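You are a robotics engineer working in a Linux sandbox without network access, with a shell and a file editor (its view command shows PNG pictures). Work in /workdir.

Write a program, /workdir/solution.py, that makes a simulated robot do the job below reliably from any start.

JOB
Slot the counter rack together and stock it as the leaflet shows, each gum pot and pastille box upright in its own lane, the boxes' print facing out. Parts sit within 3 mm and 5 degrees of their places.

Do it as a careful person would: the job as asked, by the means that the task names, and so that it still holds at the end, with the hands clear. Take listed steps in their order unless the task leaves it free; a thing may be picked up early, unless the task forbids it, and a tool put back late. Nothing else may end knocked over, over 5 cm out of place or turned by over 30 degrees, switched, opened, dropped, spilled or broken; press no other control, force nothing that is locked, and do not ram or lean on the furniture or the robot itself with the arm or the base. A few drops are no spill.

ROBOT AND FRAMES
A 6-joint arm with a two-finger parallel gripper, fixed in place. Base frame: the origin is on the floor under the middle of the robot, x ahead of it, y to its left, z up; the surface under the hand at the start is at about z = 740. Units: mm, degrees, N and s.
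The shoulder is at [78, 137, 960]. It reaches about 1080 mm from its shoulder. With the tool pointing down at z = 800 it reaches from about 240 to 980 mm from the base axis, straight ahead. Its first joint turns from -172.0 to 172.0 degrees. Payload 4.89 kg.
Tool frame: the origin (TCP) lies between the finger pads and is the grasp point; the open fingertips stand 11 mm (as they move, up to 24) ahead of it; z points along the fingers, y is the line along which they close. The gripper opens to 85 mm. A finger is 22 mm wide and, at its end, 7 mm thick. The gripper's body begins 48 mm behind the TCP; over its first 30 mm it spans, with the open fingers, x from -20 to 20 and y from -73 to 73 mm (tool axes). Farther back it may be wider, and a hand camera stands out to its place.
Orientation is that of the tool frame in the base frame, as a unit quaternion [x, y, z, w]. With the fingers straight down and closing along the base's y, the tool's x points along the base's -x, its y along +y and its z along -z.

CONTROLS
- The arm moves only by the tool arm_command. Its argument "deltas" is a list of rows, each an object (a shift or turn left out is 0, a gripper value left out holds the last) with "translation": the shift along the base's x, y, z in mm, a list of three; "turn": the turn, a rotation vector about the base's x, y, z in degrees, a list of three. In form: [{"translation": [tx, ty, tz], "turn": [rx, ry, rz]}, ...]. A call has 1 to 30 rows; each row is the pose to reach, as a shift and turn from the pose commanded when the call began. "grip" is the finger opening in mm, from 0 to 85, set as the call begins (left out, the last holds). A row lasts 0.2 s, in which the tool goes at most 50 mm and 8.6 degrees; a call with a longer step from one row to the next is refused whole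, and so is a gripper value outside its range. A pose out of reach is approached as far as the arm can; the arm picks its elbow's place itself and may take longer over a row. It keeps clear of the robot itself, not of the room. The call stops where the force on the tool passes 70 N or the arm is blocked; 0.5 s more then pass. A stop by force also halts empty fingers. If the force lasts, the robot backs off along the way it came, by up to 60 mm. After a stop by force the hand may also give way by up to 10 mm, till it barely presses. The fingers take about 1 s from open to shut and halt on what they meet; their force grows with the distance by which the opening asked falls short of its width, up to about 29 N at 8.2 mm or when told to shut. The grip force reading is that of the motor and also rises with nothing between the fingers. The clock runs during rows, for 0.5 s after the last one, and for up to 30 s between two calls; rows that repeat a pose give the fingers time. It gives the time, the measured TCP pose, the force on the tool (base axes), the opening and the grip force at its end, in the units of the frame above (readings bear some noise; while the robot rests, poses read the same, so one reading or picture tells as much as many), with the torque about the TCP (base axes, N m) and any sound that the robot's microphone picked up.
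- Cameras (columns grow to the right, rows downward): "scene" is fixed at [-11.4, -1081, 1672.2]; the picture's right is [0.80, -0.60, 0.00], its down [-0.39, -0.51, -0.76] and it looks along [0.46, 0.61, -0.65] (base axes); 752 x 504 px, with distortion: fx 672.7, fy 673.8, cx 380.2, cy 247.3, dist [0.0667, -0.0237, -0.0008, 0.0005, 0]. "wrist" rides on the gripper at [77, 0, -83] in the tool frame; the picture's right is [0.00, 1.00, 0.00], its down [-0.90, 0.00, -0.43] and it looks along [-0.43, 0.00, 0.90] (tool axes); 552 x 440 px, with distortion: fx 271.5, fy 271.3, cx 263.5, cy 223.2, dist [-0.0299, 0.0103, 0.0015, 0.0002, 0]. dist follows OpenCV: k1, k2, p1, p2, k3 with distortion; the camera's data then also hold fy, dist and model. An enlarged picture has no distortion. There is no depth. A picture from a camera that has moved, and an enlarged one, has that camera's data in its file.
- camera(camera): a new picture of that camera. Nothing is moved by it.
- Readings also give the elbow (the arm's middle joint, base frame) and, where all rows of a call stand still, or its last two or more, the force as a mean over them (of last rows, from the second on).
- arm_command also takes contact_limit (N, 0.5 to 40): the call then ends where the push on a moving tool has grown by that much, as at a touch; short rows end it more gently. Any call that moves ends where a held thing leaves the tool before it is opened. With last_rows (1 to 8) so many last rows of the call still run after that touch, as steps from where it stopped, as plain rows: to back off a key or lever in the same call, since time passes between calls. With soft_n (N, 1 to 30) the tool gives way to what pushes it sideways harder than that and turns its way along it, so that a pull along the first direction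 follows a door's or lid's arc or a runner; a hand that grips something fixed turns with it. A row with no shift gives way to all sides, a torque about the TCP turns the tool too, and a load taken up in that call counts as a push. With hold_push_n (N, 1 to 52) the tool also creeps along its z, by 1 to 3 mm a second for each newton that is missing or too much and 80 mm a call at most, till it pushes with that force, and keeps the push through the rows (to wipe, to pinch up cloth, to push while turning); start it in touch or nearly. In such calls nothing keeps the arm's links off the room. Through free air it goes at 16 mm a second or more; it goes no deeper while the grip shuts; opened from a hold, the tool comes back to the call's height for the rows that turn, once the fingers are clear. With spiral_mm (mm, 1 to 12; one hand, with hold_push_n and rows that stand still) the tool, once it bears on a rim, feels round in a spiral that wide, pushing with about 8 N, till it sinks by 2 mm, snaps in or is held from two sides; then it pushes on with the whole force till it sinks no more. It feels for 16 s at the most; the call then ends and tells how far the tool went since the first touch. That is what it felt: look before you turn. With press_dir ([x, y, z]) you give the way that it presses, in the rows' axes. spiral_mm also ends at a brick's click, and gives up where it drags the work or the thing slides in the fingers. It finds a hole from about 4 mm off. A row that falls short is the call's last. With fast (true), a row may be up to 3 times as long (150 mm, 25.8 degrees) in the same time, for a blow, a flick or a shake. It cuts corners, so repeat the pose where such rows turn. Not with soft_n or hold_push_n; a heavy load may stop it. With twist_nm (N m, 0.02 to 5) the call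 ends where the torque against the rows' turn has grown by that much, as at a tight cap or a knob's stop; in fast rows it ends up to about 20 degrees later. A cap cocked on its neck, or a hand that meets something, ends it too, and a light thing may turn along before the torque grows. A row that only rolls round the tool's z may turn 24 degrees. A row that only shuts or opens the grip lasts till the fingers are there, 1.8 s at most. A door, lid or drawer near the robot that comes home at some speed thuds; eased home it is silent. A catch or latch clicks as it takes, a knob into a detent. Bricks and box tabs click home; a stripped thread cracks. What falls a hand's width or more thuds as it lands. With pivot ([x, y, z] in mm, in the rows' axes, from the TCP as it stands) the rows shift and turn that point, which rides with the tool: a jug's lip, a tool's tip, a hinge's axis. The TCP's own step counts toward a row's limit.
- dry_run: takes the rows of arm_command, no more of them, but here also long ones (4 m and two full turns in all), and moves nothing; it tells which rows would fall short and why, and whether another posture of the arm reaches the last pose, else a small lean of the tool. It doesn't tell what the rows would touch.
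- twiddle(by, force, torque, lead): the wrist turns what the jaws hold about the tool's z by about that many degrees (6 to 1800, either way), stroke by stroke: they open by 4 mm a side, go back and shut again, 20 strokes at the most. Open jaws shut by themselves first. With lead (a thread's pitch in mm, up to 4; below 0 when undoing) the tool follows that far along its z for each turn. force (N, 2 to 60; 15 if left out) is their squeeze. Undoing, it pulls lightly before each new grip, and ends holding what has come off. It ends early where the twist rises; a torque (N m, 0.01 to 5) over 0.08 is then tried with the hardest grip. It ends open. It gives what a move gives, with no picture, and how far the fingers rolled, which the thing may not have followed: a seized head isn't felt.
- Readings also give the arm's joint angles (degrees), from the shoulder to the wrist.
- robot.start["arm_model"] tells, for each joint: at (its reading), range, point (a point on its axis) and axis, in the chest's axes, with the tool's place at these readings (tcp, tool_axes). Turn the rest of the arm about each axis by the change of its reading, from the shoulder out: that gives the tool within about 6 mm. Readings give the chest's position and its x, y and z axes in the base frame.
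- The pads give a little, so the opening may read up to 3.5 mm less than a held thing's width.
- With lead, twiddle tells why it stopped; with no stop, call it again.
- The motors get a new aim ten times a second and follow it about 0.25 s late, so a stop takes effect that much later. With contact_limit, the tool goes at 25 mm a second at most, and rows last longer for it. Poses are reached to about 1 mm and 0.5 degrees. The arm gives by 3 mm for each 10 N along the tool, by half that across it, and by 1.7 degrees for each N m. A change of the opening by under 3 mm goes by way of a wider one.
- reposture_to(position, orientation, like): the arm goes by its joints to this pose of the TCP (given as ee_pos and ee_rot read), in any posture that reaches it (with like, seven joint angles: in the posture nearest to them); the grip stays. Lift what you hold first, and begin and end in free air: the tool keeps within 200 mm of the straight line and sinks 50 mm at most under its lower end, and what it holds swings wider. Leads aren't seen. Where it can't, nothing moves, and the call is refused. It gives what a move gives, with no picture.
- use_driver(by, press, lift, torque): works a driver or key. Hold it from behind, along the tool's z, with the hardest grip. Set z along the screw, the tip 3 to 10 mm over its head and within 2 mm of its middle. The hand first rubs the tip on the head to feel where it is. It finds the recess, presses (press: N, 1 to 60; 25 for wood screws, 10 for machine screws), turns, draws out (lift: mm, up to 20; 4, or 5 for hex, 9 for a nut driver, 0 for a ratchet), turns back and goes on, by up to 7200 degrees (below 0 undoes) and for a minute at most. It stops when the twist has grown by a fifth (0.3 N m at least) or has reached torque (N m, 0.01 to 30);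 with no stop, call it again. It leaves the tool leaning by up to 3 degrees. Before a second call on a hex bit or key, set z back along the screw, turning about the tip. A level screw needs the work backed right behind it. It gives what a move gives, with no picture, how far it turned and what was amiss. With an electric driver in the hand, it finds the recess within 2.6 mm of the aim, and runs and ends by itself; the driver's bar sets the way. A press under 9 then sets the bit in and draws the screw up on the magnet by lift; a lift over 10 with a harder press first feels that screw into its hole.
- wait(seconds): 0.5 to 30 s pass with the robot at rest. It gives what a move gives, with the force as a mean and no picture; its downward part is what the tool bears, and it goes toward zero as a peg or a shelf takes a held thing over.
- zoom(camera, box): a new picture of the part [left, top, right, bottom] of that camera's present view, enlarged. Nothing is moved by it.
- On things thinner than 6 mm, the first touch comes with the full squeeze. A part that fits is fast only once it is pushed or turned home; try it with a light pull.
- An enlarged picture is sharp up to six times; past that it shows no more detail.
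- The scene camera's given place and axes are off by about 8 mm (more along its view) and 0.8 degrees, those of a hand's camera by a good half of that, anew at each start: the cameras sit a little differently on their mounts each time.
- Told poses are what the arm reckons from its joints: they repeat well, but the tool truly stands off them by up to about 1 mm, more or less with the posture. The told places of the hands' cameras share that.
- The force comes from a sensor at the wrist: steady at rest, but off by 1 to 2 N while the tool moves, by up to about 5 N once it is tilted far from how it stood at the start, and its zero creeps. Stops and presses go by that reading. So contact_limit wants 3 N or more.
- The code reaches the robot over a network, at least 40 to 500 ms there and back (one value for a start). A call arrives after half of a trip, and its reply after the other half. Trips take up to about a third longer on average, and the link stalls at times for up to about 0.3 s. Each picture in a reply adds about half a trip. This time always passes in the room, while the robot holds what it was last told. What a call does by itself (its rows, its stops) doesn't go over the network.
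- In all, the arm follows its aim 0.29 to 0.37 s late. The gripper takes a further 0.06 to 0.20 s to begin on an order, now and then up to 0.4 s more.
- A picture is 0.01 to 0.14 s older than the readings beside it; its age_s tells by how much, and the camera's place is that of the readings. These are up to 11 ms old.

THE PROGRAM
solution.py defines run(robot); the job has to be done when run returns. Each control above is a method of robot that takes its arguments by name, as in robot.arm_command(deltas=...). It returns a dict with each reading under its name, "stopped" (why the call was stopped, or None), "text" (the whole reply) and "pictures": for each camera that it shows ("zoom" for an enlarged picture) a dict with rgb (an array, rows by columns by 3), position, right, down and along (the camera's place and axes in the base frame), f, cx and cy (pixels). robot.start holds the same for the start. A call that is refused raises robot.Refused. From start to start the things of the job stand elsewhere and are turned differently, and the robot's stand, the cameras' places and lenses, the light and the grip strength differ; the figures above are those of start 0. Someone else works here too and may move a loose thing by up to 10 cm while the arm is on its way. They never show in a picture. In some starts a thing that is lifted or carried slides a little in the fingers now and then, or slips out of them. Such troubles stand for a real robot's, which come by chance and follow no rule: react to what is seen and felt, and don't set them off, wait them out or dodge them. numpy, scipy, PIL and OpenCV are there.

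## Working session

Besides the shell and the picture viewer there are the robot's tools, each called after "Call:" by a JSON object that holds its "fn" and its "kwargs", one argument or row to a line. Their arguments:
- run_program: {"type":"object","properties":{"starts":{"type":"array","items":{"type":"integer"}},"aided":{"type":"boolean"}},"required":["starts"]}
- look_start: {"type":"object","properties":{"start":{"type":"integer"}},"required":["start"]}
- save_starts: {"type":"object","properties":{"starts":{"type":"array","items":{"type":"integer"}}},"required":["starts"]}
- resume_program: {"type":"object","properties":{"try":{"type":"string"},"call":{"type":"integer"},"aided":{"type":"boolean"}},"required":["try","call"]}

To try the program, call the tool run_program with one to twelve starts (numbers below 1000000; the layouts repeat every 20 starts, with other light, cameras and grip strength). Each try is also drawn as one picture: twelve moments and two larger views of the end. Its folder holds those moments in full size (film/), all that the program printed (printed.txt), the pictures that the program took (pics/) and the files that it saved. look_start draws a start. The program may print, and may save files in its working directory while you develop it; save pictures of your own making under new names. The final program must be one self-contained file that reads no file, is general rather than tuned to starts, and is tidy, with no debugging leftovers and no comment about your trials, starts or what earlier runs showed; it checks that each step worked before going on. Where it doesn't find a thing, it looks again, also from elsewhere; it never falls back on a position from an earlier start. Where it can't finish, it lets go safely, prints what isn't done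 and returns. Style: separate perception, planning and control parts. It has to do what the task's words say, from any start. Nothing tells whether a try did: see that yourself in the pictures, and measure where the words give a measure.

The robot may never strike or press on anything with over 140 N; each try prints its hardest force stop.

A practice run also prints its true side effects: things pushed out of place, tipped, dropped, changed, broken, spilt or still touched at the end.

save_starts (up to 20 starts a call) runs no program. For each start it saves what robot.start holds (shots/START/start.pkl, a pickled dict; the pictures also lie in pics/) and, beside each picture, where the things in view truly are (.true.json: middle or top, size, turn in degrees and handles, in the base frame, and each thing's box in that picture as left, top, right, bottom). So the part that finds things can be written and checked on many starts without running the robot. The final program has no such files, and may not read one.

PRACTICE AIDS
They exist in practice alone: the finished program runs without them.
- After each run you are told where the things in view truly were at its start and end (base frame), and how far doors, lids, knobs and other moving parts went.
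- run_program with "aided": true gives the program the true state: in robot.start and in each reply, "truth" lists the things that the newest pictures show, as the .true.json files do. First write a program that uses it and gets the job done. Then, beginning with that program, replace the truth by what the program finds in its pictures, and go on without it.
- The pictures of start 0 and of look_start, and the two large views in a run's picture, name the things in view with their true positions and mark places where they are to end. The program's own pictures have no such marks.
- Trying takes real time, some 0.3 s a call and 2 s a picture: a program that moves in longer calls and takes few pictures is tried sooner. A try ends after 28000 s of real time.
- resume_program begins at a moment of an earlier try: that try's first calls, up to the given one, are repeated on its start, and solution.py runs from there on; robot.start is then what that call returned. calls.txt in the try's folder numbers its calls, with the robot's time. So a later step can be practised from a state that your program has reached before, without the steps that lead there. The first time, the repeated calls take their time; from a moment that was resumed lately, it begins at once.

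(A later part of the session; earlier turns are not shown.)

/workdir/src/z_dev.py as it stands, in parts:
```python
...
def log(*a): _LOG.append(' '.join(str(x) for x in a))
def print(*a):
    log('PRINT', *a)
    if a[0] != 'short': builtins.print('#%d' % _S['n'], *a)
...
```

```bash
cd /workdir && cat src/d_kin.py src/d_plan.py src/e_arm.py
```

```text
# ================================================================ planning

DOWN = turn(y=180)


class Kinematics:
    """Reach and wrist angle of the arm, in the posture that it has at the start."""

    ROLL_LIMIT = 166.0

    def __init__(self, start):
        model = start["arm_model"]
        points, axes = np.array(model["point"]), np.array(model["axis"])
        across = axes[1]

        def span(a, b):
            return np.linalg.norm(np.cross(points[b] - points[a], across))

        self.shoulder = points[0] + start["chest position"]
        self.length = span(1, 3) + span(3, 4)
        self.sideways = (points[5] - points[0]) @ across
        self.wrist = abs((points[6] - points[5]) @ axes[5])
        self.hand = (np.array(model["tcp"]) - points[5]) @ axes[6]

    def wrist_joints(self, pose):
        """The middles of the three wrist housings, from the hand to the forearm."""
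        first = pose[:3, 3] - self.hand * pose[:3, 2]
        x, y, _ = first - self.shoulder
        swing = np.arctan2(y, x) - np.arcsin(min(1.0, self.sideways / np.hypot(x, y)))
        left = np.array([-np.sin(swing), np.cos(swing), 0])
        second = first - self.wrist * unit(np.cross(pose[:3, 2], left))
        return np.array([first, second, second - self.sideways * left])

    def solve(self, pose):
        """First joint's angle, last joint's angle, and the reach that is to spare."""
        first, second, third = self.wrist_joints(pose)
        link, stretch = second - first, np.linalg.norm(third - self.shoulder)
        roll = np.degrees(np.arctan2(np.cross(link, pose[:3, 0]) @ pose[:3, 2], link @ pose[:3, 0]))
        room = np.hypot(*(first - self.shoulder)[:2]) - 230
        return self.bearing(third), roll, min(self.length - stretch, stretch - 170, room)

    def reaches(self, pose, spare=8.0):
        _, roll, margin = self.solve(pose)
        return abs(roll) <= self.ROLL_LIMIT and margin >= spare

    def bearing(self, point):
        return np.degrees(np.arctan2(point[1] - self.shoulder[1], point[0] - self.shoulder[0]))

    def leaned(self, pose):
        """The pose with the fingers leaning outward as little as brings it within reach."""
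        bearing = np.radians(self.bearing(pose[:3, 3]))
        for lean in range(0, 62, 2):
            result = turn(lean * np.sin(bearing), -lean * np.cos(bearing)) @ pose
            result[:3, 3] = pose[:3, 3]
            if self.solve(result)[2] >= 8.0:
                return result
        return pose

    def line(self, start, goal, step, angle):
        """Poses from start to goal, turning the way round that the last joint allows."""
        def split(pose):
            axis = np.cross([0, 0, -1], pose[:3, 2])
            lean = unit(axis) * np.degrees(np.arctan2(np.linalg.norm(axis), -pose[2, 2]))
            return lean, yaw_of(turn(*-lean) @ pose @ DOWN)

        (lean0, yaw0), (lean1, yaw1) = split(start), split(goal)
        (swing0, roll0, _), (swing1, roll1, _) = self.solve(start), self.solve(goal)
        allowed = swing1 - swing0 - roll1 + roll0
        spin = allowed + wrap(yaw1 - yaw0 - allowed)
        way = goal[:3, 3] - start[:3, 3]
        count = int(max(np.linalg.norm(way) / step, (abs(spin) + np.linalg.norm(lean1 - lean0)) / angle))
        speeds = np.array([1 / 3, 2 / 3] + [1] * (count - 1) + [2 / 3, 1 / 3] if count else [1.0])
        return [shift(*(start[:3, 3] + s * way)) @ turn(*(lean0 + s * (lean1 - lean0))) @ turn(z=yaw0 + s * spin) @ DOWN
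                for s in speeds.cumsum() / speeds.sum()]


GRIP_WIDTHS = {"box": 46.0, "pot": 36.0}
SYMMETRIES = {"rail": (0, 180), "header": (0, 180), "box": (0, 180), "pot": range(0, 360, 10)}


def leaflet_steps():
    """Kind, colour and place in the rack of every part, in the leaflet's order."""
    across = turn(z=90)
    return ([("divider", "white", shift(x, 0, SLOT_FLOOR) @ across) for x in SLOT_XS[1:3]]
            + [("side panel", "teal", shift(x, 0, SLOT_FLOOR) @ across) for x in SLOT_XS[::3]]
            + [("rail", "yellow", shift(0, MIDDLE_NOTCH, HIGH_TIER)), ("rail", "yellow", shift(0, FRONT_NOTCH, LOW_TIER)),
               ("header", "teal", shift(0, BACK_NOTCH, HIGH_TIER))]
            + [("box", c, shift(x, 27.5, HIGH_TIER)) for c, x in (("purple", 65), ("red", 0), ("orange", -65))]
            + [("pot", c, shift(x, -27.8, LOW_TIER)) for c, x in (("blue", 65), ("green", 0), ("pink", -65))])


@dataclass
class Grasp:
    """The tool's pose in a thing's frame, the thing's width there, and how much the grasp is disliked."""
    tool: np.ndarray
    width: float
    cost: float = 0.0

    @property
    def opening(self):
        return self.width + 8.0


def pinch(point, yaw, pitch, width, cost=0.0):
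    """The grasp that has a point of the thing between the pads, 9 mm from their ends."""
    tool = shift(*point) @ turn(z=yaw) @ turn(y=-pitch) @ DOWN @ shift(z=9 - fingertip(width))
    return Grasp(tool, width, cost + abs(pitch) / 5)


def top_grasps(kind):
    width = GRIP_WIDTHS.get(kind, 5.0)
    if kind == "pot":
        return [pinch((0, 0, 61), 0, pitch, width) for pitch in (0, 10, 20, 25, 30, 35, 40, 50)]
    if kind == "box":
        return [pinch((0, -2, 69), yaw, pitch, width) for yaw in (90, -90) for pitch in (0, 10, -10, 20, -20, 30, 40)]
    point = {"divider": (4, 0, 52), "side panel": (8, 0, 62), "rail": (0, 0, 22), "header": (0, 0, 112)}[kind]
    return [pinch(point, yaw, pitch, width) for yaw in (0, 180) for pitch in (0, 10, 20, 30)]


def end_grasps():
    """Slanting grasps at the end of a rail, for where the header board leaves no room above it."""
    return [pinch((inset - 112, 0, 15), 0, pitch, 5.0) for inset, pitch in ((1, 30), (3, 35), (5, 40), (7, 45))]


class Obstacles:
    """Distances from the hand and the wrist to the things on the table."""

    def __init__(self, things, kinematics):
        points = np.concatenate([[[0, 0, 0]]] + [apply(t.pose, t.shape.points) for t in things])
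        self.points = points[np.unique(np.int32(points / 3), axis=0, return_index=True)[1]]
        self.kinematics = kinematics

    def clearance(self, tool, opening):
        """The least gap while the hand comes straight down to a pose."""
        blocks = np.array(finger_blocks(opening) + HOUSING_BLOCKS, float)
        middles, halves = blocks.mean(2), np.ptp(blocks, axis=2) / 2
        centres, extents = apply(tool, middles), halves @ np.abs(tool[:3, :3]).T
        gaps = [30.0, (centres - extents)[:, 2].min() - TABLE_Z + 3]
        for middle, half, centre, extent in zip(middles, halves, centres, extents):
            offsets = self.points - centre
            near = self.points[np.all(np.abs(offsets[:, :2]) < extent[:2] + 10, 1) & (offsets[:, 2] > -extent[2] - 10)]
            if len(near):
                passing = near - np.arange(0, 130, 8)[:, None, None] * [0, 0, 1]
                gaps.append((np.abs(apply(inverse(tool), passing) - middle) - half).max(2).min())
        joints = self.kinematics.wrist_joints(tool)
        for centre in np.r_[joints, (joints[1:] + joints[:-1]) / 2]:
            gaps += [np.linalg.norm(self.points - centre, axis=1).min() - 70, centre[2] - 70 - TABLE_Z]
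        return min(gaps)


@dataclass
class Plan:
    """A grasp, with the thing's pose before and after, each turned by a symmetry to suit the arm."""
    grasp: Grasp
    source: np.ndarray
    target: np.ndarray
    cost: float


def plan_transfer(thing, target, grasps, obstacles):
    """The best way to take a thing to a target in one grasp, or None."""
    kinematics = obstacles.kinematics

    def best_turn(pose, grasp):
        options = [(np.inf, pose)]
        for angle in SYMMETRIES.get(thing.kind, (0,)):
            tool = pose @ turn(z=angle) @ grasp.tool
            if kinematics.reaches(tool) and kinematics.reaches(shift(z=45) @ tool):
                gap = obstacles.clearance(tool, grasp.opening)
                if gap > 0:
                    roll = kinematics.solve(tool)[1]
                    options.append((max(0.0, 5 - gap) ** 2 / 4 + abs(roll) / 150, pose @ turn(z=angle)))
        return min(options, key=lambda option: option[0])

    best = None
    for grasp in sorted(grasps, key=lambda g: g.cost):
        if best and best.cost <= grasp.cost:
            break
        (take, source), (put, turned) = best_turn(thing.pose, grasp), best_turn(target, grasp)
        if grasp.cost + take + put < (best.cost if best else np.inf):
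            best = Plan(grasp, source, turned, grasp.cost + take + put)
    return best


def free_spots(thing, things, base, kinematics):
    """Empty places on the table between the robot and the things, best first."""
    others = [t for t in things if t is not thing]
    points = np.concatenate([apply(t.pose, t.shape.points[::5])[:, :2] for t in others])
    hull = cv2.convexHull(np.float32(np.r_[points, [thing.centre[:2]]]))
    spots = []
    for x, y in np.mgrid[-500:501:20, -700:701:20].reshape(2, -1).T + base.pose[:2, 3]:
        room = np.hypot(*(points - (x, y)).T).min()
        reach = np.hypot(*((x, y) - kinematics.shoulder[:2]))
        if cv2.pointPolygonTest(hull, (x, y), True) > -30 and room > 85 and 430 < reach < 800:
            spots.append((np.hypot(*(thing.centre[:2] - (x, y))) - 4 * min(room, 130), shift(x, y, TABLE_Z)))
    return [spot for _, spot in sorted(spots, key=lambda s: s[0])]


# ================================================================ control

class Trouble(Exception):
    """A step did not work out as planned."""


class Arm:
    """Moves the tool to absolute poses and keeps track of the pose last commanded."""

    def __init__(self, robot):
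        self.robot = robot
        self.kinematics = Kinematics(robot.start)
        self.reading = robot.start
        self.pose = self.measured()
        self.load = []

    def measured(self):
        pose = shift(*self.reading["ee_pos"])
        pose[:3, :3] = Rotation.from_quat(self.reading["ee_rot"]).as_matrix()
        return pose

    @property
    def opening(self):
        return self.reading["grip_width"]

    def follow(self, poses, **options):
        """Goes through the poses; tells whether the last one was reached with no stop."""
        for first in range(0, len(poses), 30):
            part = poses[first:first + 30]
            rows = [{"translation": (p[:3, 3] - self.pose[:3, 3]).tolist(),
                     "turn": as_six(p @ inverse(self.pose))[3:].tolist()} for p in part]
            self.reading = self.robot.arm_command(deltas=rows, **options)
            distance, angle = gap_between(part[-1], self.measured())
            if self.reading["stopped"] or distance > 6 or angle > 2:
                way = part[-1][:3, 3] - self.pose[:3, 3]
                if "row's line" in (self.reading["stopped"] or "") and angle < 2:
                    self.pose = shift(*unit(way) * (unit(way) @ (self.measured() - self.pose)[:3, 3])) @ self.pose
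                else:
                    self.pose = self.measured()
                return False
            self.pose = part[-1]
        return True

    def path(self, goals, step=45.0, angle=8.0):
        poses = [self.pose]
        for goal in goals:
            poses += self.kinematics.line(poses[-1], goal, step, angle)
        return poses[1:]

    def move(self, *goals, step=45.0, **options):
        """Goes through free air."""
        if not self.follow(self.path(goals, step), **options):
            raise Trouble("the arm was stopped on its way")
        if gap_between(self.pose, self.measured())[0] > 1.5:
            self.pose = self.measured()

    def feel(self, goal, force, step=5.0):
        """Goes slowly toward a pose; tells whether it met that much force before it got there."""
        return not self.follow(self.path([goal], step, 2.0), contact_limit=force)

    def grip(self, opening):
        self.follow([self.pose], grip=float(np.clip(opening, 0, 85)))
        return self.opening

    def force(self):
        self.reading = self.robot.wait(seconds=0.5)
        return np.array(self.reading["mean force"])


class Eyes:
    """Takes views with the two cameras."""

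    def __init__(self, robot, arm):
        self.robot, self.arm = robot, arm
        self.first = robot.start["pictures"]
        self.white = {name: table_colour(self.first[name]) for name in ("scene", "wrist")}
        self.correction = {"scene": np.eye(4), "wrist": np.eye(4)}
        self.mounts = [inverse(arm.measured()) @ camera_pose(self.first["wrist"])]
        self.mount = self.mounts[0]

    def average_mount(self):
        self.mount = self.mount @ nudge(np.mean([as_six(inverse(self.mount) @ m) for m in self.mounts], axis=0))

    def look(self, camera="wrist", points=None, margin=15):
        """A view enlarged to the points, or else a whole one."""
        lens = self.first[camera]
        size = np.array(lens["rgb"].shape[1::-1])
        box = np.r_[0, 0, size]
        if points is not None:
            pose = self.arm.pose @ self.mount if camera == "wrist" else camera_pose(lens)
            local = apply(inverse(pose @ self.correction[camera]), points)
            pixels = local[:, :2] / np.maximum(local[:, 2:], 1) * lens["f"] + (lens["cx"], lens["cy"])
            low = np.clip(pixels.min(0) - margin, 0, size - 60)
            box = np.r_[low, np.clip(pixels.max(0) + margin, low + 60, size)]
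        picture = self.robot.zoom(camera=camera, box=[int(v) for v in box])["pictures"]["zoom"]
        blocks = finger_blocks(self.arm.opening)
        if camera == "wrist":
            self.mounts.append(inverse(self.arm.measured()) @ camera_pose(picture))
            self.arm.pose = camera_pose(picture) @ inverse(self.mount)
        else:
            blocks += HOUSING_BLOCKS
        hand = apply(self.arm.pose, joined(*[block(*b) for b in blocks])[0])
        return View(picture, self.white[camera], self.correction[camera], hand)
```

```bash
cd /workdir && cat src/f_bench.py src/g_job.py src/z_dev.py build.sh
```

```text
class Bench:
    """Keeps track of where everything is, and goes to look."""

    def __init__(self, arm, eyes):
        self.arm, self.eyes, self.kinematics = arm, eyes, arm.kinematics
        self.base = Thing("base", "brown")
        self.stands = [Thing("panel stand", "wood"), Thing("rail stand", "wood")]
        grooves = ([("divider", "white", -0.5), ("divider", "white", 0.5),
                    ("side panel", "teal", -1.5), ("side panel", "teal", 1.5)],
                   [("rail", "yellow", 1), ("rail", "yellow", 0), ("header", "teal", -1)])
        for stand, plates in zip(self.stands, grooves):
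            for kind, colour, groove in plates:
                Thing(kind, colour).hand_to(stand, shift(0, groove * GROOVE_PITCH, GROOVE_FLOOR))
        self.stock = [Thing(kind, colour) for kind, colour, _ in leaflet_steps() if kind in GRIP_WIDTHS]
        self.parts = [plate for stand in self.stands for plate in stand.load] + self.stock
        self.unseen = [self.base, *self.stands, *self.stock]

    def things(self, without=None):
        """All that has been seen, but for one thing and its load."""
        return [t for t in [self.base, *self.stands, *self.parts]
                if not {t, t.holder or t} & {without, *self.unseen}]

    def obstacles(self, without=None):
        return Obstacles(self.things(without), self.kinematics)

    def safe_height(self):
        """The height of the TCP at which the hand and its load pass over everything."""
        tops = [apply(t.pose, t.shape.vertices)[:, 2].max() for t in self.things() if t not in self.arm.load]
        hanging = [self.arm.pose[2, 3] - apply(t.pose, t.shape.vertices)[:, 2].min() for t in self.arm.load]
        return max(tops + [TABLE_Z + (180 if self.unseen else 100)]) + max(hanging + [30]) + 25

    def travel(self, goal, **options):
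        """Up, across and down to a pose in free air."""
        height = self.safe_height()
        if np.hypot(*(goal - self.arm.pose)[:2, 3]) < 15 and gap_between(goal, self.arm.pose)[1] < 10:
            height = 0
        vias = [self.kinematics.leaned(shift(z=height - pose[2, 3]) @ pose)
                for pose in (self.arm.pose, goal) if pose[2, 3] < height - 3]
        self.arm.move(*vias, goal, **options)

    def viewpoint(self, point, height=1030.0, yaw=0.0):
        """A pose from which the hand camera looks down on a point."""
        ahead = shift(point[0], point[1], height) @ turn(z=self.kinematics.bearing(point) - 12 + yaw)
        for back in range(0, 500, 20):
            pose = ahead @ shift(20 - back) @ turn(y=-back / 10) @ DOWN
            if self.kinematics.reaches(pose, 25):
                break
        return pose

    def note(self, view, things, doubt=1.0):
        """Searches a view for things standing on the table; gives those that it shows."""
        shown = []
        for thing in things:
            found = search(view, thing, standing_poses(thing.kind), self.things(thing) if doubt == 1 else (), doubt)
            if found.good and view.shows(apply(found.pose, thing.shape.vertices)).mean() > 0.7:
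                thing.pose = shift(*found.pose[:2, 3], TABLE_Z) @ turn(z=yaw_of(found.pose))
                shown.append(thing)
        self.unseen = [t for t in self.unseen if t not in shown]
        return shown

    def find(self, thing):
        """Looks where a thing was, then through the scene camera, then all round from above the rack."""
        def from_above():
            self.travel(self.viewpoint(thing.centre))
            return self.note(self.eyes.look(), [thing])

        if thing not in self.unseen and from_above():
            return
        middle = self.arm.pose[:3, 3] if self.base in self.unseen else self.base.centre
        for yaw in (0, -70, 70, -140, 140):
            if self.note(self.eyes.look("scene"), [thing], doubt=8) and from_above():
                return
            self.travel(self.kinematics.leaned(self.viewpoint(middle, 1120, yaw) @ turn(y=-15)))
            if self.note(self.eyes.look(), [thing]) and from_above():
                return
        raise Trouble(f"the {thing.name} was not found")

    def calibrate(self):
        """Finds how the hand camera sits on its mount, by seeing the base from four sides."""
        base, sightings = self.base, []
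        above = shift(*base.centre[:2], 1000) @ turn(z=self.kinematics.bearing(base.centre) - 14)
        for side in (shift(-170, 0, -20) @ turn(y=-20), turn(z=120), turn(), turn(z=-120)):
            self.travel(self.kinematics.leaned(above @ side @ DOWN))
            view = self.eyes.look(points=apply(base.pose, base.shape.vertices), margin=20)
            rough = search(view, base, standing_poses("base"), self.things(base), doubt=8).pose
            sight = unit(rough[:3, 3] - view.eye)
            found = max((fit(view, base, shift(*sight * far) @ rough, (1.5, 1.5, 2, 0.5, 0.5, 1), self.things(base))
                         for far in (-12, -8, -4, 0, 4, 8, 12)), key=lambda f: f.edges)
            found = fit(view, base, found.pose, (1, 1, 2, 0.5, 0.5, 0.5), self.things(base))
            if found.edges < 0.8:
                return False
            sightings.append((view, found.pose))
        correction, pose, disagreement = mount_correction(sightings)
        if disagreement > 3.5:
            return False
        self.eyes.correction["wrist"], base.pose = correction, pose
        self.eyes.average_mount()
        return True

    def survey(self):
        """Finds everything, first roughly through the scene camera and then with the calibrated hand camera."""
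        self.note(View(self.eyes.first["scene"], self.eyes.white["scene"], np.eye(4)), self.unseen, doubt=8)
        for _ in range(4):
            self.find(self.base)
            if self.calibrate():
                break
        else:
            raise Trouble("the hand camera could not be calibrated")
        waiting = [*self.stands, *self.stock]
        while waiting:
            thing = min(waiting, key=lambda t: (t in self.unseen, np.linalg.norm(t.centre - self.arm.pose[:3, 3])))
            shown = []
            if thing not in self.unseen:
                self.travel(self.viewpoint(thing.centre, 1080))
                shown = self.note(self.eyes.look(), waiting)
            if thing not in shown:
                self.find(thing)
            waiting = [t for t in waiting if t is not thing and t not in shown]

    def follow(self, view, thing):
        """Fits a free-standing thing near where it was; tells whether it is still there."""
        spread = (2.5, 2.5, 0.4, 0.1, 0.1, 4) if thing in self.stock else (2, 2, 0.6, 0.1, 0.1, 0.8)
        found = fit(view, thing, levelled(thing.pose), spread, self.things(thing))
        if found.good:
            thing.pose = found.pose
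        return found.good


class Handler:
    """Takes things up and sets them down."""

    def __init__(self, bench):
        self.bench, self.arm, self.eyes = bench, bench.arm, bench.eyes

    def take(self, thing, plan):
        arm, bench, grasp = self.arm, self.bench, plan.grasp
        thing.pose = plan.source
        whole = thing.holder or thing
        tool = thing.pose @ grasp.tool
        rise = next((z for z in (110, 90, 70) if arm.kinematics.reaches(shift(z=z) @ tool)), 45)
        bench.travel(shift(z=rise) @ tool, grip=grasp.opening)
        view = self.eyes.look(points=np.concatenate([apply(t.pose, t.shape.vertices) for t, _ in whole.members()]))
        if not bench.follow(view, whole):
            raise Trouble(f"the {thing.name} is not where it was")
        if thing.holder:
            found = fit(view, thing, thing.pose, (1.5, 0.3, 0.1, 0.7, 0.05, 0.15), bench.things(thing))
            if not found.good:
                raise Trouble(f"the {thing.name} is not in its groove")
            thing.pose = levelled(found.pose)
        tool = levelled(thing.pose) @ grasp.tool
        arm.move(shift(z=35) @ tool)
        if arm.feel(tool, 6):
            arm.move(shift(z=45) @ tool)
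            raise Trouble(f"the fingers met something at the {thing.name}")
        if abs(arm.grip(0) - grasp.width + 0.8) > 3:
            self.release(grasp.opening)
            raise Trouble(f"the fingers did not close on the {thing.name}")
        thing.hand_to(arm, inverse(grasp.tool))
        self.see_held(thing, self.eyes.look(points=self.held_region(thing)))
        if arm.feel(shift(z=14) @ tool, 12):
            raise Trouble(f"the {thing.name} did not come free")

    def held_region(self, thing):
        points = apply(thing.local, thing.shape.points)
        return apply(self.arm.pose, points[points[:, 0] > (-20 if thing.kind in GRIP_WIDTHS else 0)])

    def see_held(self, thing, view):
        frame = self.arm.pose @ shift(z=fingertip(self.arm.opening) - 9)
        found = fit(view, thing, thing.pose, (1, 0.4, 0.5, 0.1, 0.3, 0.2), (), frame)
        if found.good:
            thing.pose = found.pose
        return found

    def release(self, opening, rise=45):
        self.arm.grip(opening)
        self.arm.move(shift(z=rise) @ self.arm.pose, step=20)

    def put(self, thing, holder, place, rise):
        arm, bench = self.arm, self.bench
        width = arm.opening

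        def seat():
            return (levelled(holder.pose) @ place if holder else place) @ inverse(thing.local)

        bench.travel(shift(z=rise) @ seat())
        for attempt in range(4):
            if arm.opening < width - 3:
                raise Trouble(f"the {thing.name} slipped out of the fingers")
            view = self.eyes.look(points=apply(arm.pose, [(110, -70, 70), (110, 70, 70), (-30, 0, 70)]))
            self.see_held(thing, view)
            if holder and not bench.follow(view, holder):
                raise Trouble(f"the {holder.name} is not where it was")
            arm.move(shift(z=rise - 4) @ seat())
            arm.feel(shift(z=-4) @ seat(), 6)
            short = (arm.measured() - seat())[2, 3]
            print('short', short)
            if short < 1.5:
                break
            arm.move(shift(z=rise) @ seat(), step=10)
        else:
            raise Trouble(f"the {thing.name} did not go in")
        thing.hand_to(holder, place) if holder else thing.hand_to(None)
        self.release(width + 8)

    def shift_rail(self, rail):
        """Moves the rail that stands next to the header board one groove away from it."""
        arm, stand = self.arm, rail.holder
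        groove = shift(0, GROOVE_PITCH, GROOVE_FLOOR)
        plan = plan_transfer(rail, stand.pose @ groove, end_grasps(), self.bench.obstacles(rail))
        if not plan:
            raise Trouble("no room at the end of the rail")
        self.take(rail, plan)
        groove = groove @ turn(z=180 * round(yaw_of(inverse(stand.pose) @ rail.pose) / 180))
        mouth = levelled(stand.pose) @ groove @ shift(-75)
        hold = shift(75) @ inverse(rail.local)
        arm.move(shift(z=15) @ mouth @ turn(y=-3) @ hold, step=15)
        arm.feel(shift(z=4) @ mouth @ turn(y=-3) @ hold, 4)
        arm.feel(shift(z=0.5) @ mouth @ hold, 4)
        rail.hand_to(stand, groove)
        self.release(plan.grasp.opening)


# ================================================================ job

def run(robot):
    arm = Arm(robot)
    bench = Bench(arm, Eyes(robot, arm))
    handler = Handler(bench)
    bench.survey()
    base = bench.base
    for kind, colour, place in leaflet_steps():
        thing = next(t for t in bench.parts if (t.kind, t.colour) == (kind, colour) and t.holder is not base)
        for attempt in range(4):
            try:
                plan = plan_transfer(thing, base.pose @ place, top_grasps(kind), bench.obstacles(thing))
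                if not plan and kind == "rail":
                    handler.shift_rail(thing)
                    continue
                if not plan or (plan.grasp.cost > 2 and thing in bench.stock):
                    spot = free_spots(thing, bench.things(), base, arm.kinematics)[0]
                    plan = plan_transfer(thing, spot, top_grasps(kind), bench.obstacles(thing))
                    handler.take(thing, plan)
                    handler.put(thing, None, plan.target, 20)
                    continue
                handler.take(thing, plan)
                handler.put(thing, base, inverse(base.pose) @ plan.target, 72 if kind == "header" else 48)
                break
            except Trouble as trouble:
                print(trouble)
                if arm.load:
                    return
                bench.find(thing.holder or thing)
    bench.travel(bench.viewpoint(base.centre))
    bench.eyes.look(points=apply(base.pose, base.shape.vertices), margin=40)


# ---- dev logging
import pickle, traceback, time, builtins, zlib
np.set_printoptions(suppress=True, precision=2, linewidth=220)
_LOG = []; _PICS = []; _FITS = []; _S = {'n': 0, 'truth': None}
def log(*a): _LOG.append(' '.join(str(x) for x in a))
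def print(*a):
    log('PRINT', *a)
    if a[0] != 'short': builtins.print('#%d' % _S['n'], *a)
class _Robot:
    def __init__(s, r): s.r = r; s.start = r.start; s.Refused = r.Refused; s.seen = {}
    def __getattr__(s, name):
        def call(**kw):
            r = getattr(s.r, name)(**kw); _S['n'] += 1
            if name == 'zoom':
                p = dict(r['pictures']['zoom']); r['pictures']['zoom']['n'] = _S['n']; log('#%d zoom' % _S['n'], kw['camera'], kw['box'])
            else:
                extra = [l for l in r['text'].split('\n') if l.split(':')[0] not in ('clock', 'ee_pos', 'ee_rot', 'ft_force', 'ft_torque', 'grip_width', 'finger_force', 'joint angles', 'elbow', 'chest position', 'chest axes', "joints allow a turn about the tool's z of", 'stops so far')]
                log('#%d' % _S['n'], name[:3], len(kw.get('deltas', ())), {k[:4]: round(v, 1) if np.isscalar(v) else v for k, v in kw.items() if k != 'deltas'} or '', 't', r['clock'], r['ee_pos'], 'F', r['ft_force'], 'w', r['grip_width'], 'j6', r['joint angles'][-1], '; '.join(e.replace('the force on the tool changed by as much as was asked', 'TOUCH').split('; the commanded')[0][:150] for e in extra))
                if 'sound' in r['text'] or 'heard' in r['text']: builtins.print('#%d' % _S['n'], extra)
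            if 'truth' in r: _S['truth'] = r['truth']
            return r
        return call
_NAMES = {'base': 'rack base', 'divider': 'lane divider', 'side panel': 'side panel', 'rail': 'price rail', 'header': 'header board', 'box': 'pastille box', 'pot': 'gum pot', 'panel stand': 'grooved stand', 'rail stand': 'grooved stand'}
def _terr(thing, pose):
    c = apply(pose, thing.shape.middle); ts = [t for t in _S['truth'] or () if t['name'] == _NAMES[thing.kind]]
    if not ts: return ''
    t = min(ts, key=lambda t: np.linalg.norm(c - t['centre']))
    return 'true-est %s yaw %.1f tilt %s/%.1f' % (np.round(pose[:3, :3].T @ (t['centre'] - c), 1), wrap(4 * (t['yaw'] - yaw_of(pose))) / 4, t['tilt'], tilt_of(pose))
_vinit = View.__init__
def _vi(self, picture, white, correction, hand=()):
    _vinit(self, picture, white, correction, hand); self.n = picture.get('n', 0)
    _PICS.append(dict(n=self.n, picture={k: v for k, v in picture.items() if k != 'rgb'}, white=white, correction=correction, hand=np.float32(hand), truth=_S['truth'], tool=_S['arm'].pose, opening=_S['arm'].opening))
View.__init__ = _vi
_ainit = Arm.__init__
def _ai(self, robot): _ainit(self, robot); _S['arm'] = self
Arm.__init__ = _ai
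_fit = fit; _search = search
def _snap(t): return (t.kind, t.colour, t.pose, [(p.kind, p.colour, p.local) for p in t.load])
def fit(view, thing, pose, spread, others=(), frame=None, **kw):
    f = _fit(view, thing, pose, spread, others, frame, **kw)
    if not _S.get('quiet'):
        F = pose if frame is None else frame
        _FITS.append(dict(n=view.n, thing=_snap(thing), pose=pose, spread=spread, others=[_snap(t) for t in others], frame=frame, kw=kw, result=f.pose))
        log('    fit%d' % (len(_FITS) - 1), thing.name, as_six(inverse(F) @ f.pose @ inverse(pose) @ F), 'e%.2f c%.2f' % (f.edges, f.cover), _terr(thing, f.pose))
    return f
def search(view, thing, rests, others=(), *a, **kw):
    q = _S.get('quiet'); _S['quiet'] = True; f = _search(view, thing, rests, others, *a, **kw); _S['quiet'] = q
    _FITS.append(dict(n=view.n, thing=_snap(thing), pose=f.pose, others=[_snap(t) for t in others], result=f.pose))
    if f.edges: log('    search%d' % (len(_FITS) - 1), thing.name, f.pose[:3, 3].round(), 'e%.2f c%.2f' % (f.edges, f.cover), _terr(thing, f.pose))
    return f
def _wrap(owner, name, quiet=False, show=None):
    if not (hasattr(owner, name) if owner else name in globals()): return
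    g = getattr(owner, name) if owner else globals()[name]
    def w(*a, **kw):
        if not show: log('>>', name, *[x.name for x in a if isinstance(x, Thing)])
        q = _S.get('quiet'); _S['quiet'] = quiet or q
        try: r = g(*a, **kw)
        except Trouble as e:
            if not getattr(e, 'told', 0): e.told = 1; print('TROUBLE', name, e)
            raise
        finally: _S['quiet'] = q
        if show: log('  =', name, show(r))
        return r
    setattr(owner, name, w) if owner else globals().__setitem__(name, w)
_wrap(Bench, 'calibrate', True); _wrap(Bench, 'find')
for _n in [n for n in vars(Handler) if n[0] != '_' and n not in ('held_region', 'release', 'see_held') and callable(vars(Handler)[n])]: _wrap(Handler, _n)
_wrap(None, 'mount_correction', show=lambda r: (as_six(r[0]), r[1][:3, 3], round(r[2], 2)))
_wrap(None, 'plan_transfer', show=lambda p: p and (round(p.grasp.cost, 1), round(p.cost, 1)))
_run = run
def run(robot):
    t0 = time.process_time()
    try: _run(_Robot(robot))
    except Exception: print(traceback.format_exc()[-900:])
    finally:
        log('cpu', time.process_time() - t0)
        open('log.txt', 'w').write('\n'.join(_LOG) + '\n'); pickle.dump(dict(pics=_PICS, fits=_FITS), open('log.pkl', 'wb'))
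#!/bin/bash
cd /workdir; if [ "$1" = final ]; then cat src/[a-y]_*.py > solution.py; else cat src/[a-z]_*.py $1 > solution.py; fi; python3 -c "import solution"
```

```bash
cd /workdir && ls runs/008_start5 runs/008_start5/pics runs/008_start5/film; cat mont.py dv.py
```

```text
runs/008_start5:
calls.txt
film
film.png
log.pkl
log.txt
pics
printed.txt
solution.py

runs/008_start5/film:
00_0s.png
01_7s.png
02_14s.png
03_27s.png
04_34s.png
05_42s.png
06_49s.png
07_55s.png
08_61s.png
09_74s.png
10_79s.png
11_81s.png

runs/008_start5/pics:
000_scene.json
000_scene.png
000_wrist.json
000_wrist.png
002_zoom.json
002_zoom.png
005_zoom.json
005_zoom.png
008_zoom.json
008_zoom.png
011_zoom.json
011_zoom.png
014_zoom.json
014_zoom.png
017_zoom.json
017_zoom.png
019_zoom.json
019_zoom.png
022_zoom.json
022_zoom.png
024_zoom.json
024_zoom.png
029_zoom.json
029_zoom.png
034_zoom.json
034_zoom.png
038_zoom.json
038_zoom.png
043_zoom.json
043_zoom.png
048_zoom.json
048_zoom.png
import sys,cv2,numpy as np
def mont(ims,out,cols=3,size=None):
    ims=[cv2.imread(i) if isinstance(i,str) else i for i in ims]
    if size: ims=[cv2.resize(i,(size,int(i.shape[0]*size/i.shape[1])),interpolation=cv2.INTER_AREA) for i in ims]
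    h=max(i.shape[0] for i in ims); w=max(i.shape[1] for i in ims)
    rows=(len(ims)+cols-1)//cols
    M=np.zeros((rows*h,min(cols,len(ims))*w,3),np.uint8)
    for k,i in enumerate(ims): M[k//cols*h:k//cols*h+i.shape[0],k%cols*w:k%cols*w+i.shape[1]]=i
    cv2.imwrite(out,M)
if __name__=='__main__':
    mont(sys.argv[3:],'/workdir/pics/m.png',int(sys.argv[1]),int(sys.argv[2]))
import glob,pickle,json,time,os
for f in sorted(glob.glob('/workdir/src/[a-y]_*.py')): exec(compile(open(f).read(),f,'exec'))
from mont import mont
np.set_printoptions(suppress=True,precision=2,linewidth=200)
def mk():
    T={'base':Thing('base','brown'),'ps':Thing('panel stand','wood'),'rs':Thing('rail stand','wood')}
    for k,c,y in(('divider','white',-19),('divider','white',19),('side panel','teal',-57),('side panel','teal',57)): Thing(k,c).hand_to(T['ps'],shift(0,y,8))
    for k,c,y in(('rail','yellow',38),('rail','yellow',0),('header','teal',-38)): Thing(k,c).hand_to(T['rs'],shift(0,y,8))
    for c in('pink','green','blue'): T[c]=Thing('pot',c)
    for c in('orange','red','purple'): T[c]=Thing('box',c)
    return T
def truths(tr):
    g=lambda n:[t for t in tr if t['name']==n]; P=lambda ts:shift(*np.mean([t['centre'][:2] for t in ts],0),740)@turn(z=ts[0]['yaw'])
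    D={'base':P(g('rack base')),'ps':P(g('side panel')),'rs':P(g('price rail')[1:])}
    for c,t in zip(('pink','green','blue'),g('gum pot')): D[c]=P([t])
    for c,t in zip(('orange','red','purple'),g('pastille box')): D[c]=P([t])
    return D
def overlay(view,items,im=None,k=1):
    if im is None: im=cv2.resize(np.uint8(np.clip(view.rgb[...,::-1]*.55,0,1)**.75*255),None,fx=k,fy=k,interpolation=cv2.INTER_CUBIC)
    for th,pose,*o in items:
        e=Edges(view,th.members(),pose,o[0] if o else [])
        for u in (view.project(apply(pose,e.points))+.5)*k: cv2.circle(im,(int(u[0]),int(u[1])),0 if k==1 else 1,(255,0,255),-1)
    return im
```

```bash
cd /workdir && R=runs/008_start5/pics; python3 mont.py 3 552 $R/024_zoom.png $R/029_zoom.png $R/034_zoom.png $R/038_zoom.png $R/043_zoom.png $R/048_zoom.png
```

```text
(no output)
```

View /workdir/pics/m.png

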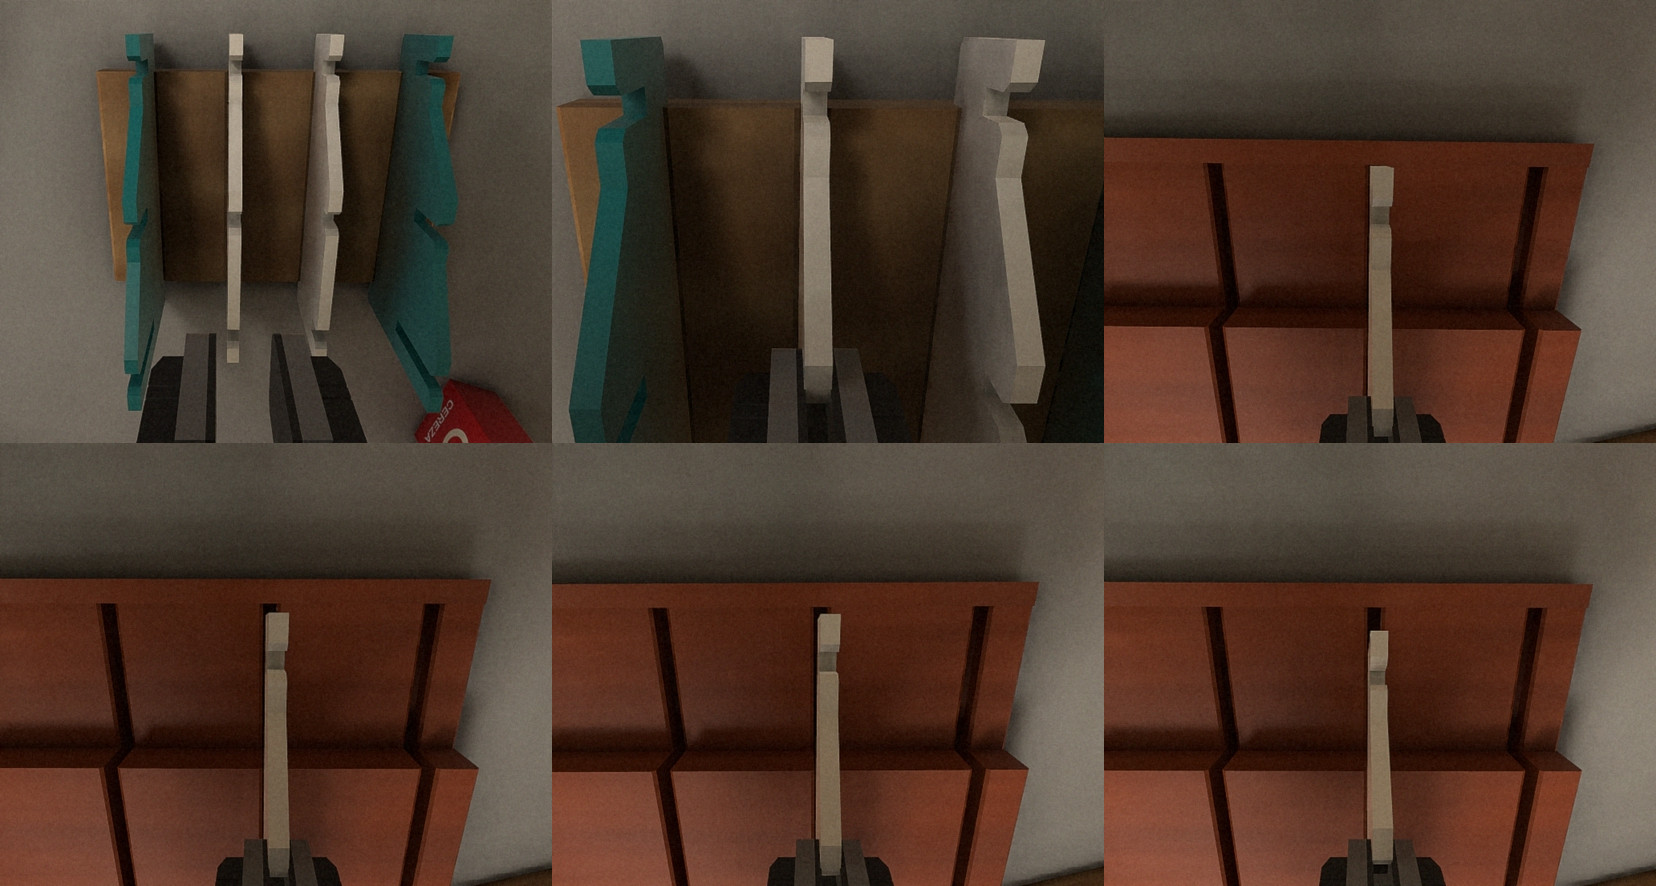

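```bash
cd /workdir && cat devlib.py; cut -c1-100 runs/008_start5/calls.txt | sed -n 18,30p; python3 -c "
import pickle
L=pickle.load(open('runs/008_start5/log.pkl','rb'))
for p in L['pics']:
    if p['n'] in (18,25):
        for t in p['truth']: print(p['n'],t)
"
```

```text
import numpy as np, pickle, cv2
from scipy.spatial.transform import Rotation as Rot
DOWN=np.diag([-1.,1,-1])
def Rz(d): return Rot.from_euler('z',d,degrees=True).as_matrix()
def Ry(d): return Rot.from_euler('y',d,degrees=True).as_matrix()
def Rx(d): return Rot.from_euler('x',d,degrees=True).as_matrix()
CAMP=np.array([77,0,-83.]); CAMA=np.array([-0.4295,0,0.9031])
class Arm:
    def __init__(s,robot):
        s.r=robot; s.last=robot.start
        s.p=np.array(s.last['ee_pos']); s.R=Rot.from_quat(s.last['ee_rot']).as_matrix(); s.log=[]
    def move(s,p=None,R=None,step=45,ang=8,**kw):
        p=s.p if p is None else np.array(p,float); R=s.R if R is None else R
        d=p-s.p; w=Rot.from_matrix(R@s.R.T).as_rotvec(degrees=True)
        n=int(max(1,np.ceil(np.linalg.norm(d)/step),np.ceil(np.linalg.norm(w)/ang)))
        n=min(n,30)
        s.last=s.r.arm_command(deltas=[{'translation':list(d*i/n),'turn':list(w*i/n)} for i in range(1,n+1)],**kw)
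        s.p,s.R=p,R
        l=s.last
        print('move',np.round(p,1),kw,'->',l['clock'],l['ee_pos'],l['ft_force'],l['ft_torque'],l['grip_width'],l['finger_force'],l['stopped'],l['joint angles'][-1])
        return l
    def aim(s,target,yaw,tilt,dist):
        R=Rz(yaw)@Ry(-tilt)@DOWN
        c=np.array(target)-dist*(R@CAMA)
        return c-R@CAMP,R
    def zoom(s,pts,tag=''):
        w=s.r.start['pictures']['wrist']
        c=s.p+s.R@CAMP; M=s.R@np.array([[0,1,0],[-.9031,0,-.4295],CAMA]).T
        q=(np.array(pts)-c)@M; uv=q[:,:2]/q[:,2:]*271.5+[263.5,223.2]
        a=np.maximum(uv.min(0),0); b=np.minimum(uv.max(0),[552,440])
        return s.zbox([int(a[0]),int(a[1]),int(b[0]),int(b[1])],tag)
    def zbox(s,box,tag='',camera='wrist'):
        r=s.r.zoom(camera=camera,box=box)
        p=dict(r['pictures']['zoom']); p['tag']=tag; p['ee']=(s.last['ee_pos'],s.last['ee_rot'],s.last['grip_width']); p['box']=box; s.log.append(p)
        return p
    def save(s): pickle.dump(s.log,open('log.pkl','wb'))
def boxpts(c,size,yaw):
    return np.array([np.array(c)+Rz(yaw)@(np.array(size)*[i,j,k]/2) for i in(-1,1) for j in (-1,1) for k in (-1,1)])
18 46.7 s zoom
19 48.8 s arm_command
20 51.6 s arm_command
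21 53.0 s arm_command
22 53.0 s zoom
23 54.9 s arm_command
24 61.3 s arm_command
25 61.3 s zoom
26 62.5 s arm_command
27 64.1 s arm_command
28 65.7 s arm_command
29 65.8 s zoom
30 66.9 s arm_command
18 {'name': 'rack base', 'centre': [606.0, -167.0, 761.0], 'size': [236.0, 148.0, 43.0], 'yaw': 156.0, 'tilt': 0, 'foot_top_z': [740.0, 783.0]}
18 {'name': 'side panel', 'centre': [626.0, 132.0, 795.0], 'size': [130.0, 5.0, 94.0], 'yaw': 1.0, 'tilt': 0, 'foot_top_z': [748.0, 842.0]}
18 {'name': 'lane divider', 'centre': [628.0, 56.0, 778.0], 'size': [130.0, 5.0, 61.0], 'yaw': 1.0, 'tilt': 0, 'foot_top_z': [748.0, 809.0]}
18 {'name': 'lane divider', 'centre': [627.0, 94.0, 778.0], 'size': [130.0, 5.0, 61.0], 'yaw': 1.0, 'tilt': 0, 'foot_top_z': [748.0, 809.0]}
18 {'name': 'side panel', 'centre': [628.0, 18.0, 795.0], 'size': [130.0, 5.0, 94.0], 'yaw': 1.0, 'tilt': 0, 'foot_top_z': [748.0, 842.0]}
18 {'name': 'price rail', 'centre': [756.0, -336.0, 762.0], 'size': [224.0, 5.0, 28.0], 'yaw': -7.0, 'tilt': 0, 'foot_top_z': [748.0, 776.0]}
18 {'name': 'price rail', 'centre': [751.0, -374.0, 762.0], 'size': [224.0, 5.0, 28.0], 'yaw': -7.0, 'tilt': 0, 'foot_top_z': [748.0, 776.0]}
18 {'name': 'header board', 'centre': [746.0, -412.0, 813.0], 'size': [224.0, 5.0, 130.0], 'yaw': -7.0, 'tilt': 0, 'foot_top_z': [748.0, 878.0]}
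18 {'name': 'gum pot', 'centre': [870.0, -592.0, 775.0], 'size': [40.0, 40.0, 70.0], 'yaw': 175.0, 'tilt': 0, 'foot_top_z': [740.0, 810.0]}
18 {'name': 'gum pot', 'centre': [478.0, -449.0, 775.0], 'size': [40.0, 40.0, 70.0], 'yaw': -61.0, 'tilt': 0, 'foot_top_z': [740.0, 810.0]}
18 {'name': 'gum pot', 'centre': [849.0, -516.0, 775.0], 'size': [40.0, 40.0, 70.0], 'yaw': 31.0, 'tilt': 0, 'foot_top_z': [740.0, 810.0]}
18 {'name': 'pastille box', 'centre': [840.0, -92.0, 780.0], 'size': [46.0, 32.0, 80.0], 'yaw': 3.0, 'tilt': 0, 'foot_top_z': [740.0, 820.0]}
18 {'name': 'pastille box', 'centre': [773.0, 198.0, 780.0], 'size': [46.0, 32.0, 80.0], 'yaw': -17.0, 'tilt': 0, 'foot_top_z': [740.0, 820.0]}
18 {'name': 'pastille box', 'centre': [861.0, 47.0, 780.0], 'size': [46.0, 32.0, 80.0], 'yaw': 97.0, 'tilt': 0, 'foot_top_z': [740.0, 820.0]}
18 {'name': 'grooved stand', 'centre': [627.0, 75.0, 749.0], 'size': [158.0, 100.0, 18.0], 'yaw': -89.0, 'tilt': 0, 'foot_top_z': [740.0, 758.0]}
18 {'name': 'leaflet', 'centre': [1044.0, -59.0, 873.0], 'size': [420.0, 193.0, 265.0], 'yaw': -96.0, 'tilt': 0, 'foot_top_z': [740.0, 1005.0]}
25 {'name': 'rack base', 'centre': [606.0, -167.0, 761.0], 'size': [236.0, 148.0, 43.0], 'yaw': 156.0, 'tilt': 0, 'foot_top_z': [740.0, 783.0]}
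25 {'name': 'side panel', 'centre': [626.0, 132.0, 795.0], 'size': [130.0, 5.0, 94.0], 'yaw': 1.0, 'tilt': 0, 'foot_top_z': [748.0, 842.0]}
25 {'name': 'lane divider', 'centre': [636.0, -180.0, 825.0], 'size': [130.0, 5.0, 61.0], 'yaw': -114.0, 'tilt': 0, 'foot_top_z': [795.0, 856.0]}
25 {'name': 'lane divider', 'centre': [627.0, 94.0, 778.0], 'size': [130.0, 5.0, 61.0], 'yaw': 1.0, 'tilt': 0, 'foot_top_z': [748.0, 809.0]}
25 {'name': 'side panel', 'centre': [628.0, 18.0, 795.0], 'size': [130.0, 5.0, 94.0], 'yaw': 1.0, 'tilt': 0, 'foot_top_z': [748.0, 842.0]}
25 {'name': 'price rail', 'centre': [756.0, -336.0, 762.0], 'size': [224.0, 5.0, 28.0], 'yaw': -7.0, 'tilt': 0, 'foot_top_z': [748.0, 776.0]}
25 {'name': 'price rail', 'centre': [751.0, -374.0, 762.0], 'size': [224.0, 5.0, 28.0], 'yaw': -7.0, 'tilt': 0, 'foot_top_z': [748.0, 776.0]}
25 {'name': 'header board', 'centre': [746.0, -412.0, 813.0], 'size': [224.0, 5.0, 130.0], 'yaw': -7.0, 'tilt': 0, 'foot_top_z': [748.0, 878.0]}
25 {'name': 'gum pot', 'centre': [870.0, -592.0, 775.0], 'size': [40.0, 40.0, 70.0], 'yaw': 175.0, 'tilt': 0, 'foot_top_z': [740.0, 810.0]}
25 {'name': 'gum pot', 'centre': [478.0, -449.0, 775.0], 'size': [40.0, 40.0, 70.0], 'yaw': -61.0, 'tilt': 0, 'foot_top_z': [740.0, 810.0]}
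25 {'name': 'gum pot', 'centre': [849.0, -516.0, 775.0], 'size': [40.0, 40.0, 70.0], 'yaw': 31.0, 'tilt': 0, 'foot_top_z': [740.0, 810.0]}
25 {'name': 'pastille box', 'centre': [840.0, -92.0, 780.0], 'size': [46.0, 32.0, 80.0], 'yaw': 3.0, 'tilt': 0, 'foot_top_z': [740.0, 820.0]}
25 {'name': 'pastille box', 'centre': [773.0, 198.0, 780.0], 'size': [46.0, 32.0, 80.0], 'yaw': -17.0, 'tilt': 0, 'foot_top_z': [740.0, 820.0]}
25 {'name': 'pastille box', 'centre': [861.0, 47.0, 780.0], 'size': [46.0, 32.0, 80.0], 'yaw': 97.0, 'tilt': 0, 'foot_top_z': [740.0, 820.0]}
25 {'name': 'grooved stand', 'centre': [751.0, -374.0, 749.0], 'size': [120.0, 150.0, 18.0], 'yaw': -97.0, 'tilt': 0, 'foot_top_z': [740.0, 758.0]}
25 {'name': 'grooved stand', 'centre': [627.0, 75.0, 749.0], 'size': [158.0, 100.0, 18.0], 'yaw': -89.0, 'tilt': 0, 'foot_top_z': [740.0, 758.0]}
```

```bash
cd /workdir
cat > exp_head.py <<'E'
import numpy as np
from scipy.spatial.transform import Rotation as Rot
np.set_printoptions(suppress=True,precision=2,linewidth=200)
class X:
    def __init__(s,robot,origin,yaw):
        s.r=robot; s.o=np.array(origin,float); s.R=Rot.from_euler('z',yaw,degrees=True).as_matrix()
        s.p=s.R.T@(np.array(robot.start['ee_pos'])-s.o); s.w=np.zeros(3); s.q0=Rot.from_quat(robot.start['ee_rot'])
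    def go(s,p,w=None,n=1,still=2,tag='',**kw):
        p=np.array(p,float); w=s.w if w is None else np.array(w,float)
        rows=[{'translation':list(s.R@(p-s.p)*min(i,n)/n),'turn':list(s.R@(w-s.w)*min(i,n)/n)} for i in range(1,n+1+still)]
        r=s.last=s.r.arm_command(deltas=rows,**kw); s.p,s.w=p,w
        q=s.R.T@(np.array(r['ee_pos'])-s.o)
        if r['stopped'] or 'hold_push_n' in kw or 'soft_n' in kw: s.p=q
        print(tag,p,'->',q,'rot',s.R.T@(Rot.from_quat(r['ee_rot'])*s.q0.inv()).as_rotvec(degrees=True),'F',s.R.T@np.array(r.get('mean force',r['ft_force'])),'T',s.R.T@np.array(r['ft_torque']),r['grip_width'],(r['stopped'] or '')[:150])
        return r
    def truth(s,name):
        for t in s.last.get('truth',()):
            if t['name']==name: print('   ',t['centre'],t['yaw'],t['tilt'],t['foot_top_z'])
E
cat exp_head.py > solution.py; cat >> solution.py <<'E'
def run(robot):
    x=X(robot,[635.4,-184.8,814.1],156)
    x.go([0,-6,40],[0,0,-0.6],n=2)
    x.go([0,-6,33],n=2)
    x.go([0,-6,30],n=1)
    x.go([0,-6,25],n=1)
    x.go([1.5,-6,20],n=1)
    x.go([-1.5,-6,25],n=1)
    x.go([1,-6,20],n=1)
    x.go([-1,-6,25],n=1)
    x.go([0,-6,20],n=1)
    x.go([0,-2,16],n=1)
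    x.go([0,-1,20],n=1)
    x.go([0,0,16],n=1)
    x.go([0,1,20],n=1)
    x.go([0,-0.5,14],n=1)
    x.go([0,-0.5,8],n=2)
    x.go([0,-0.5,4],n=1)
    x.go([0,-0.5,1],n=1)
    x.go([0,-0.5,-2],n=1)
    x.go([0,-0.5,-5],n=1)
    print(x.last['text'])
    x.last=robot.camera(camera='wrist'); x.truth('lane divider'); x.truth('rack base')
E
```

```text
(no output)
```

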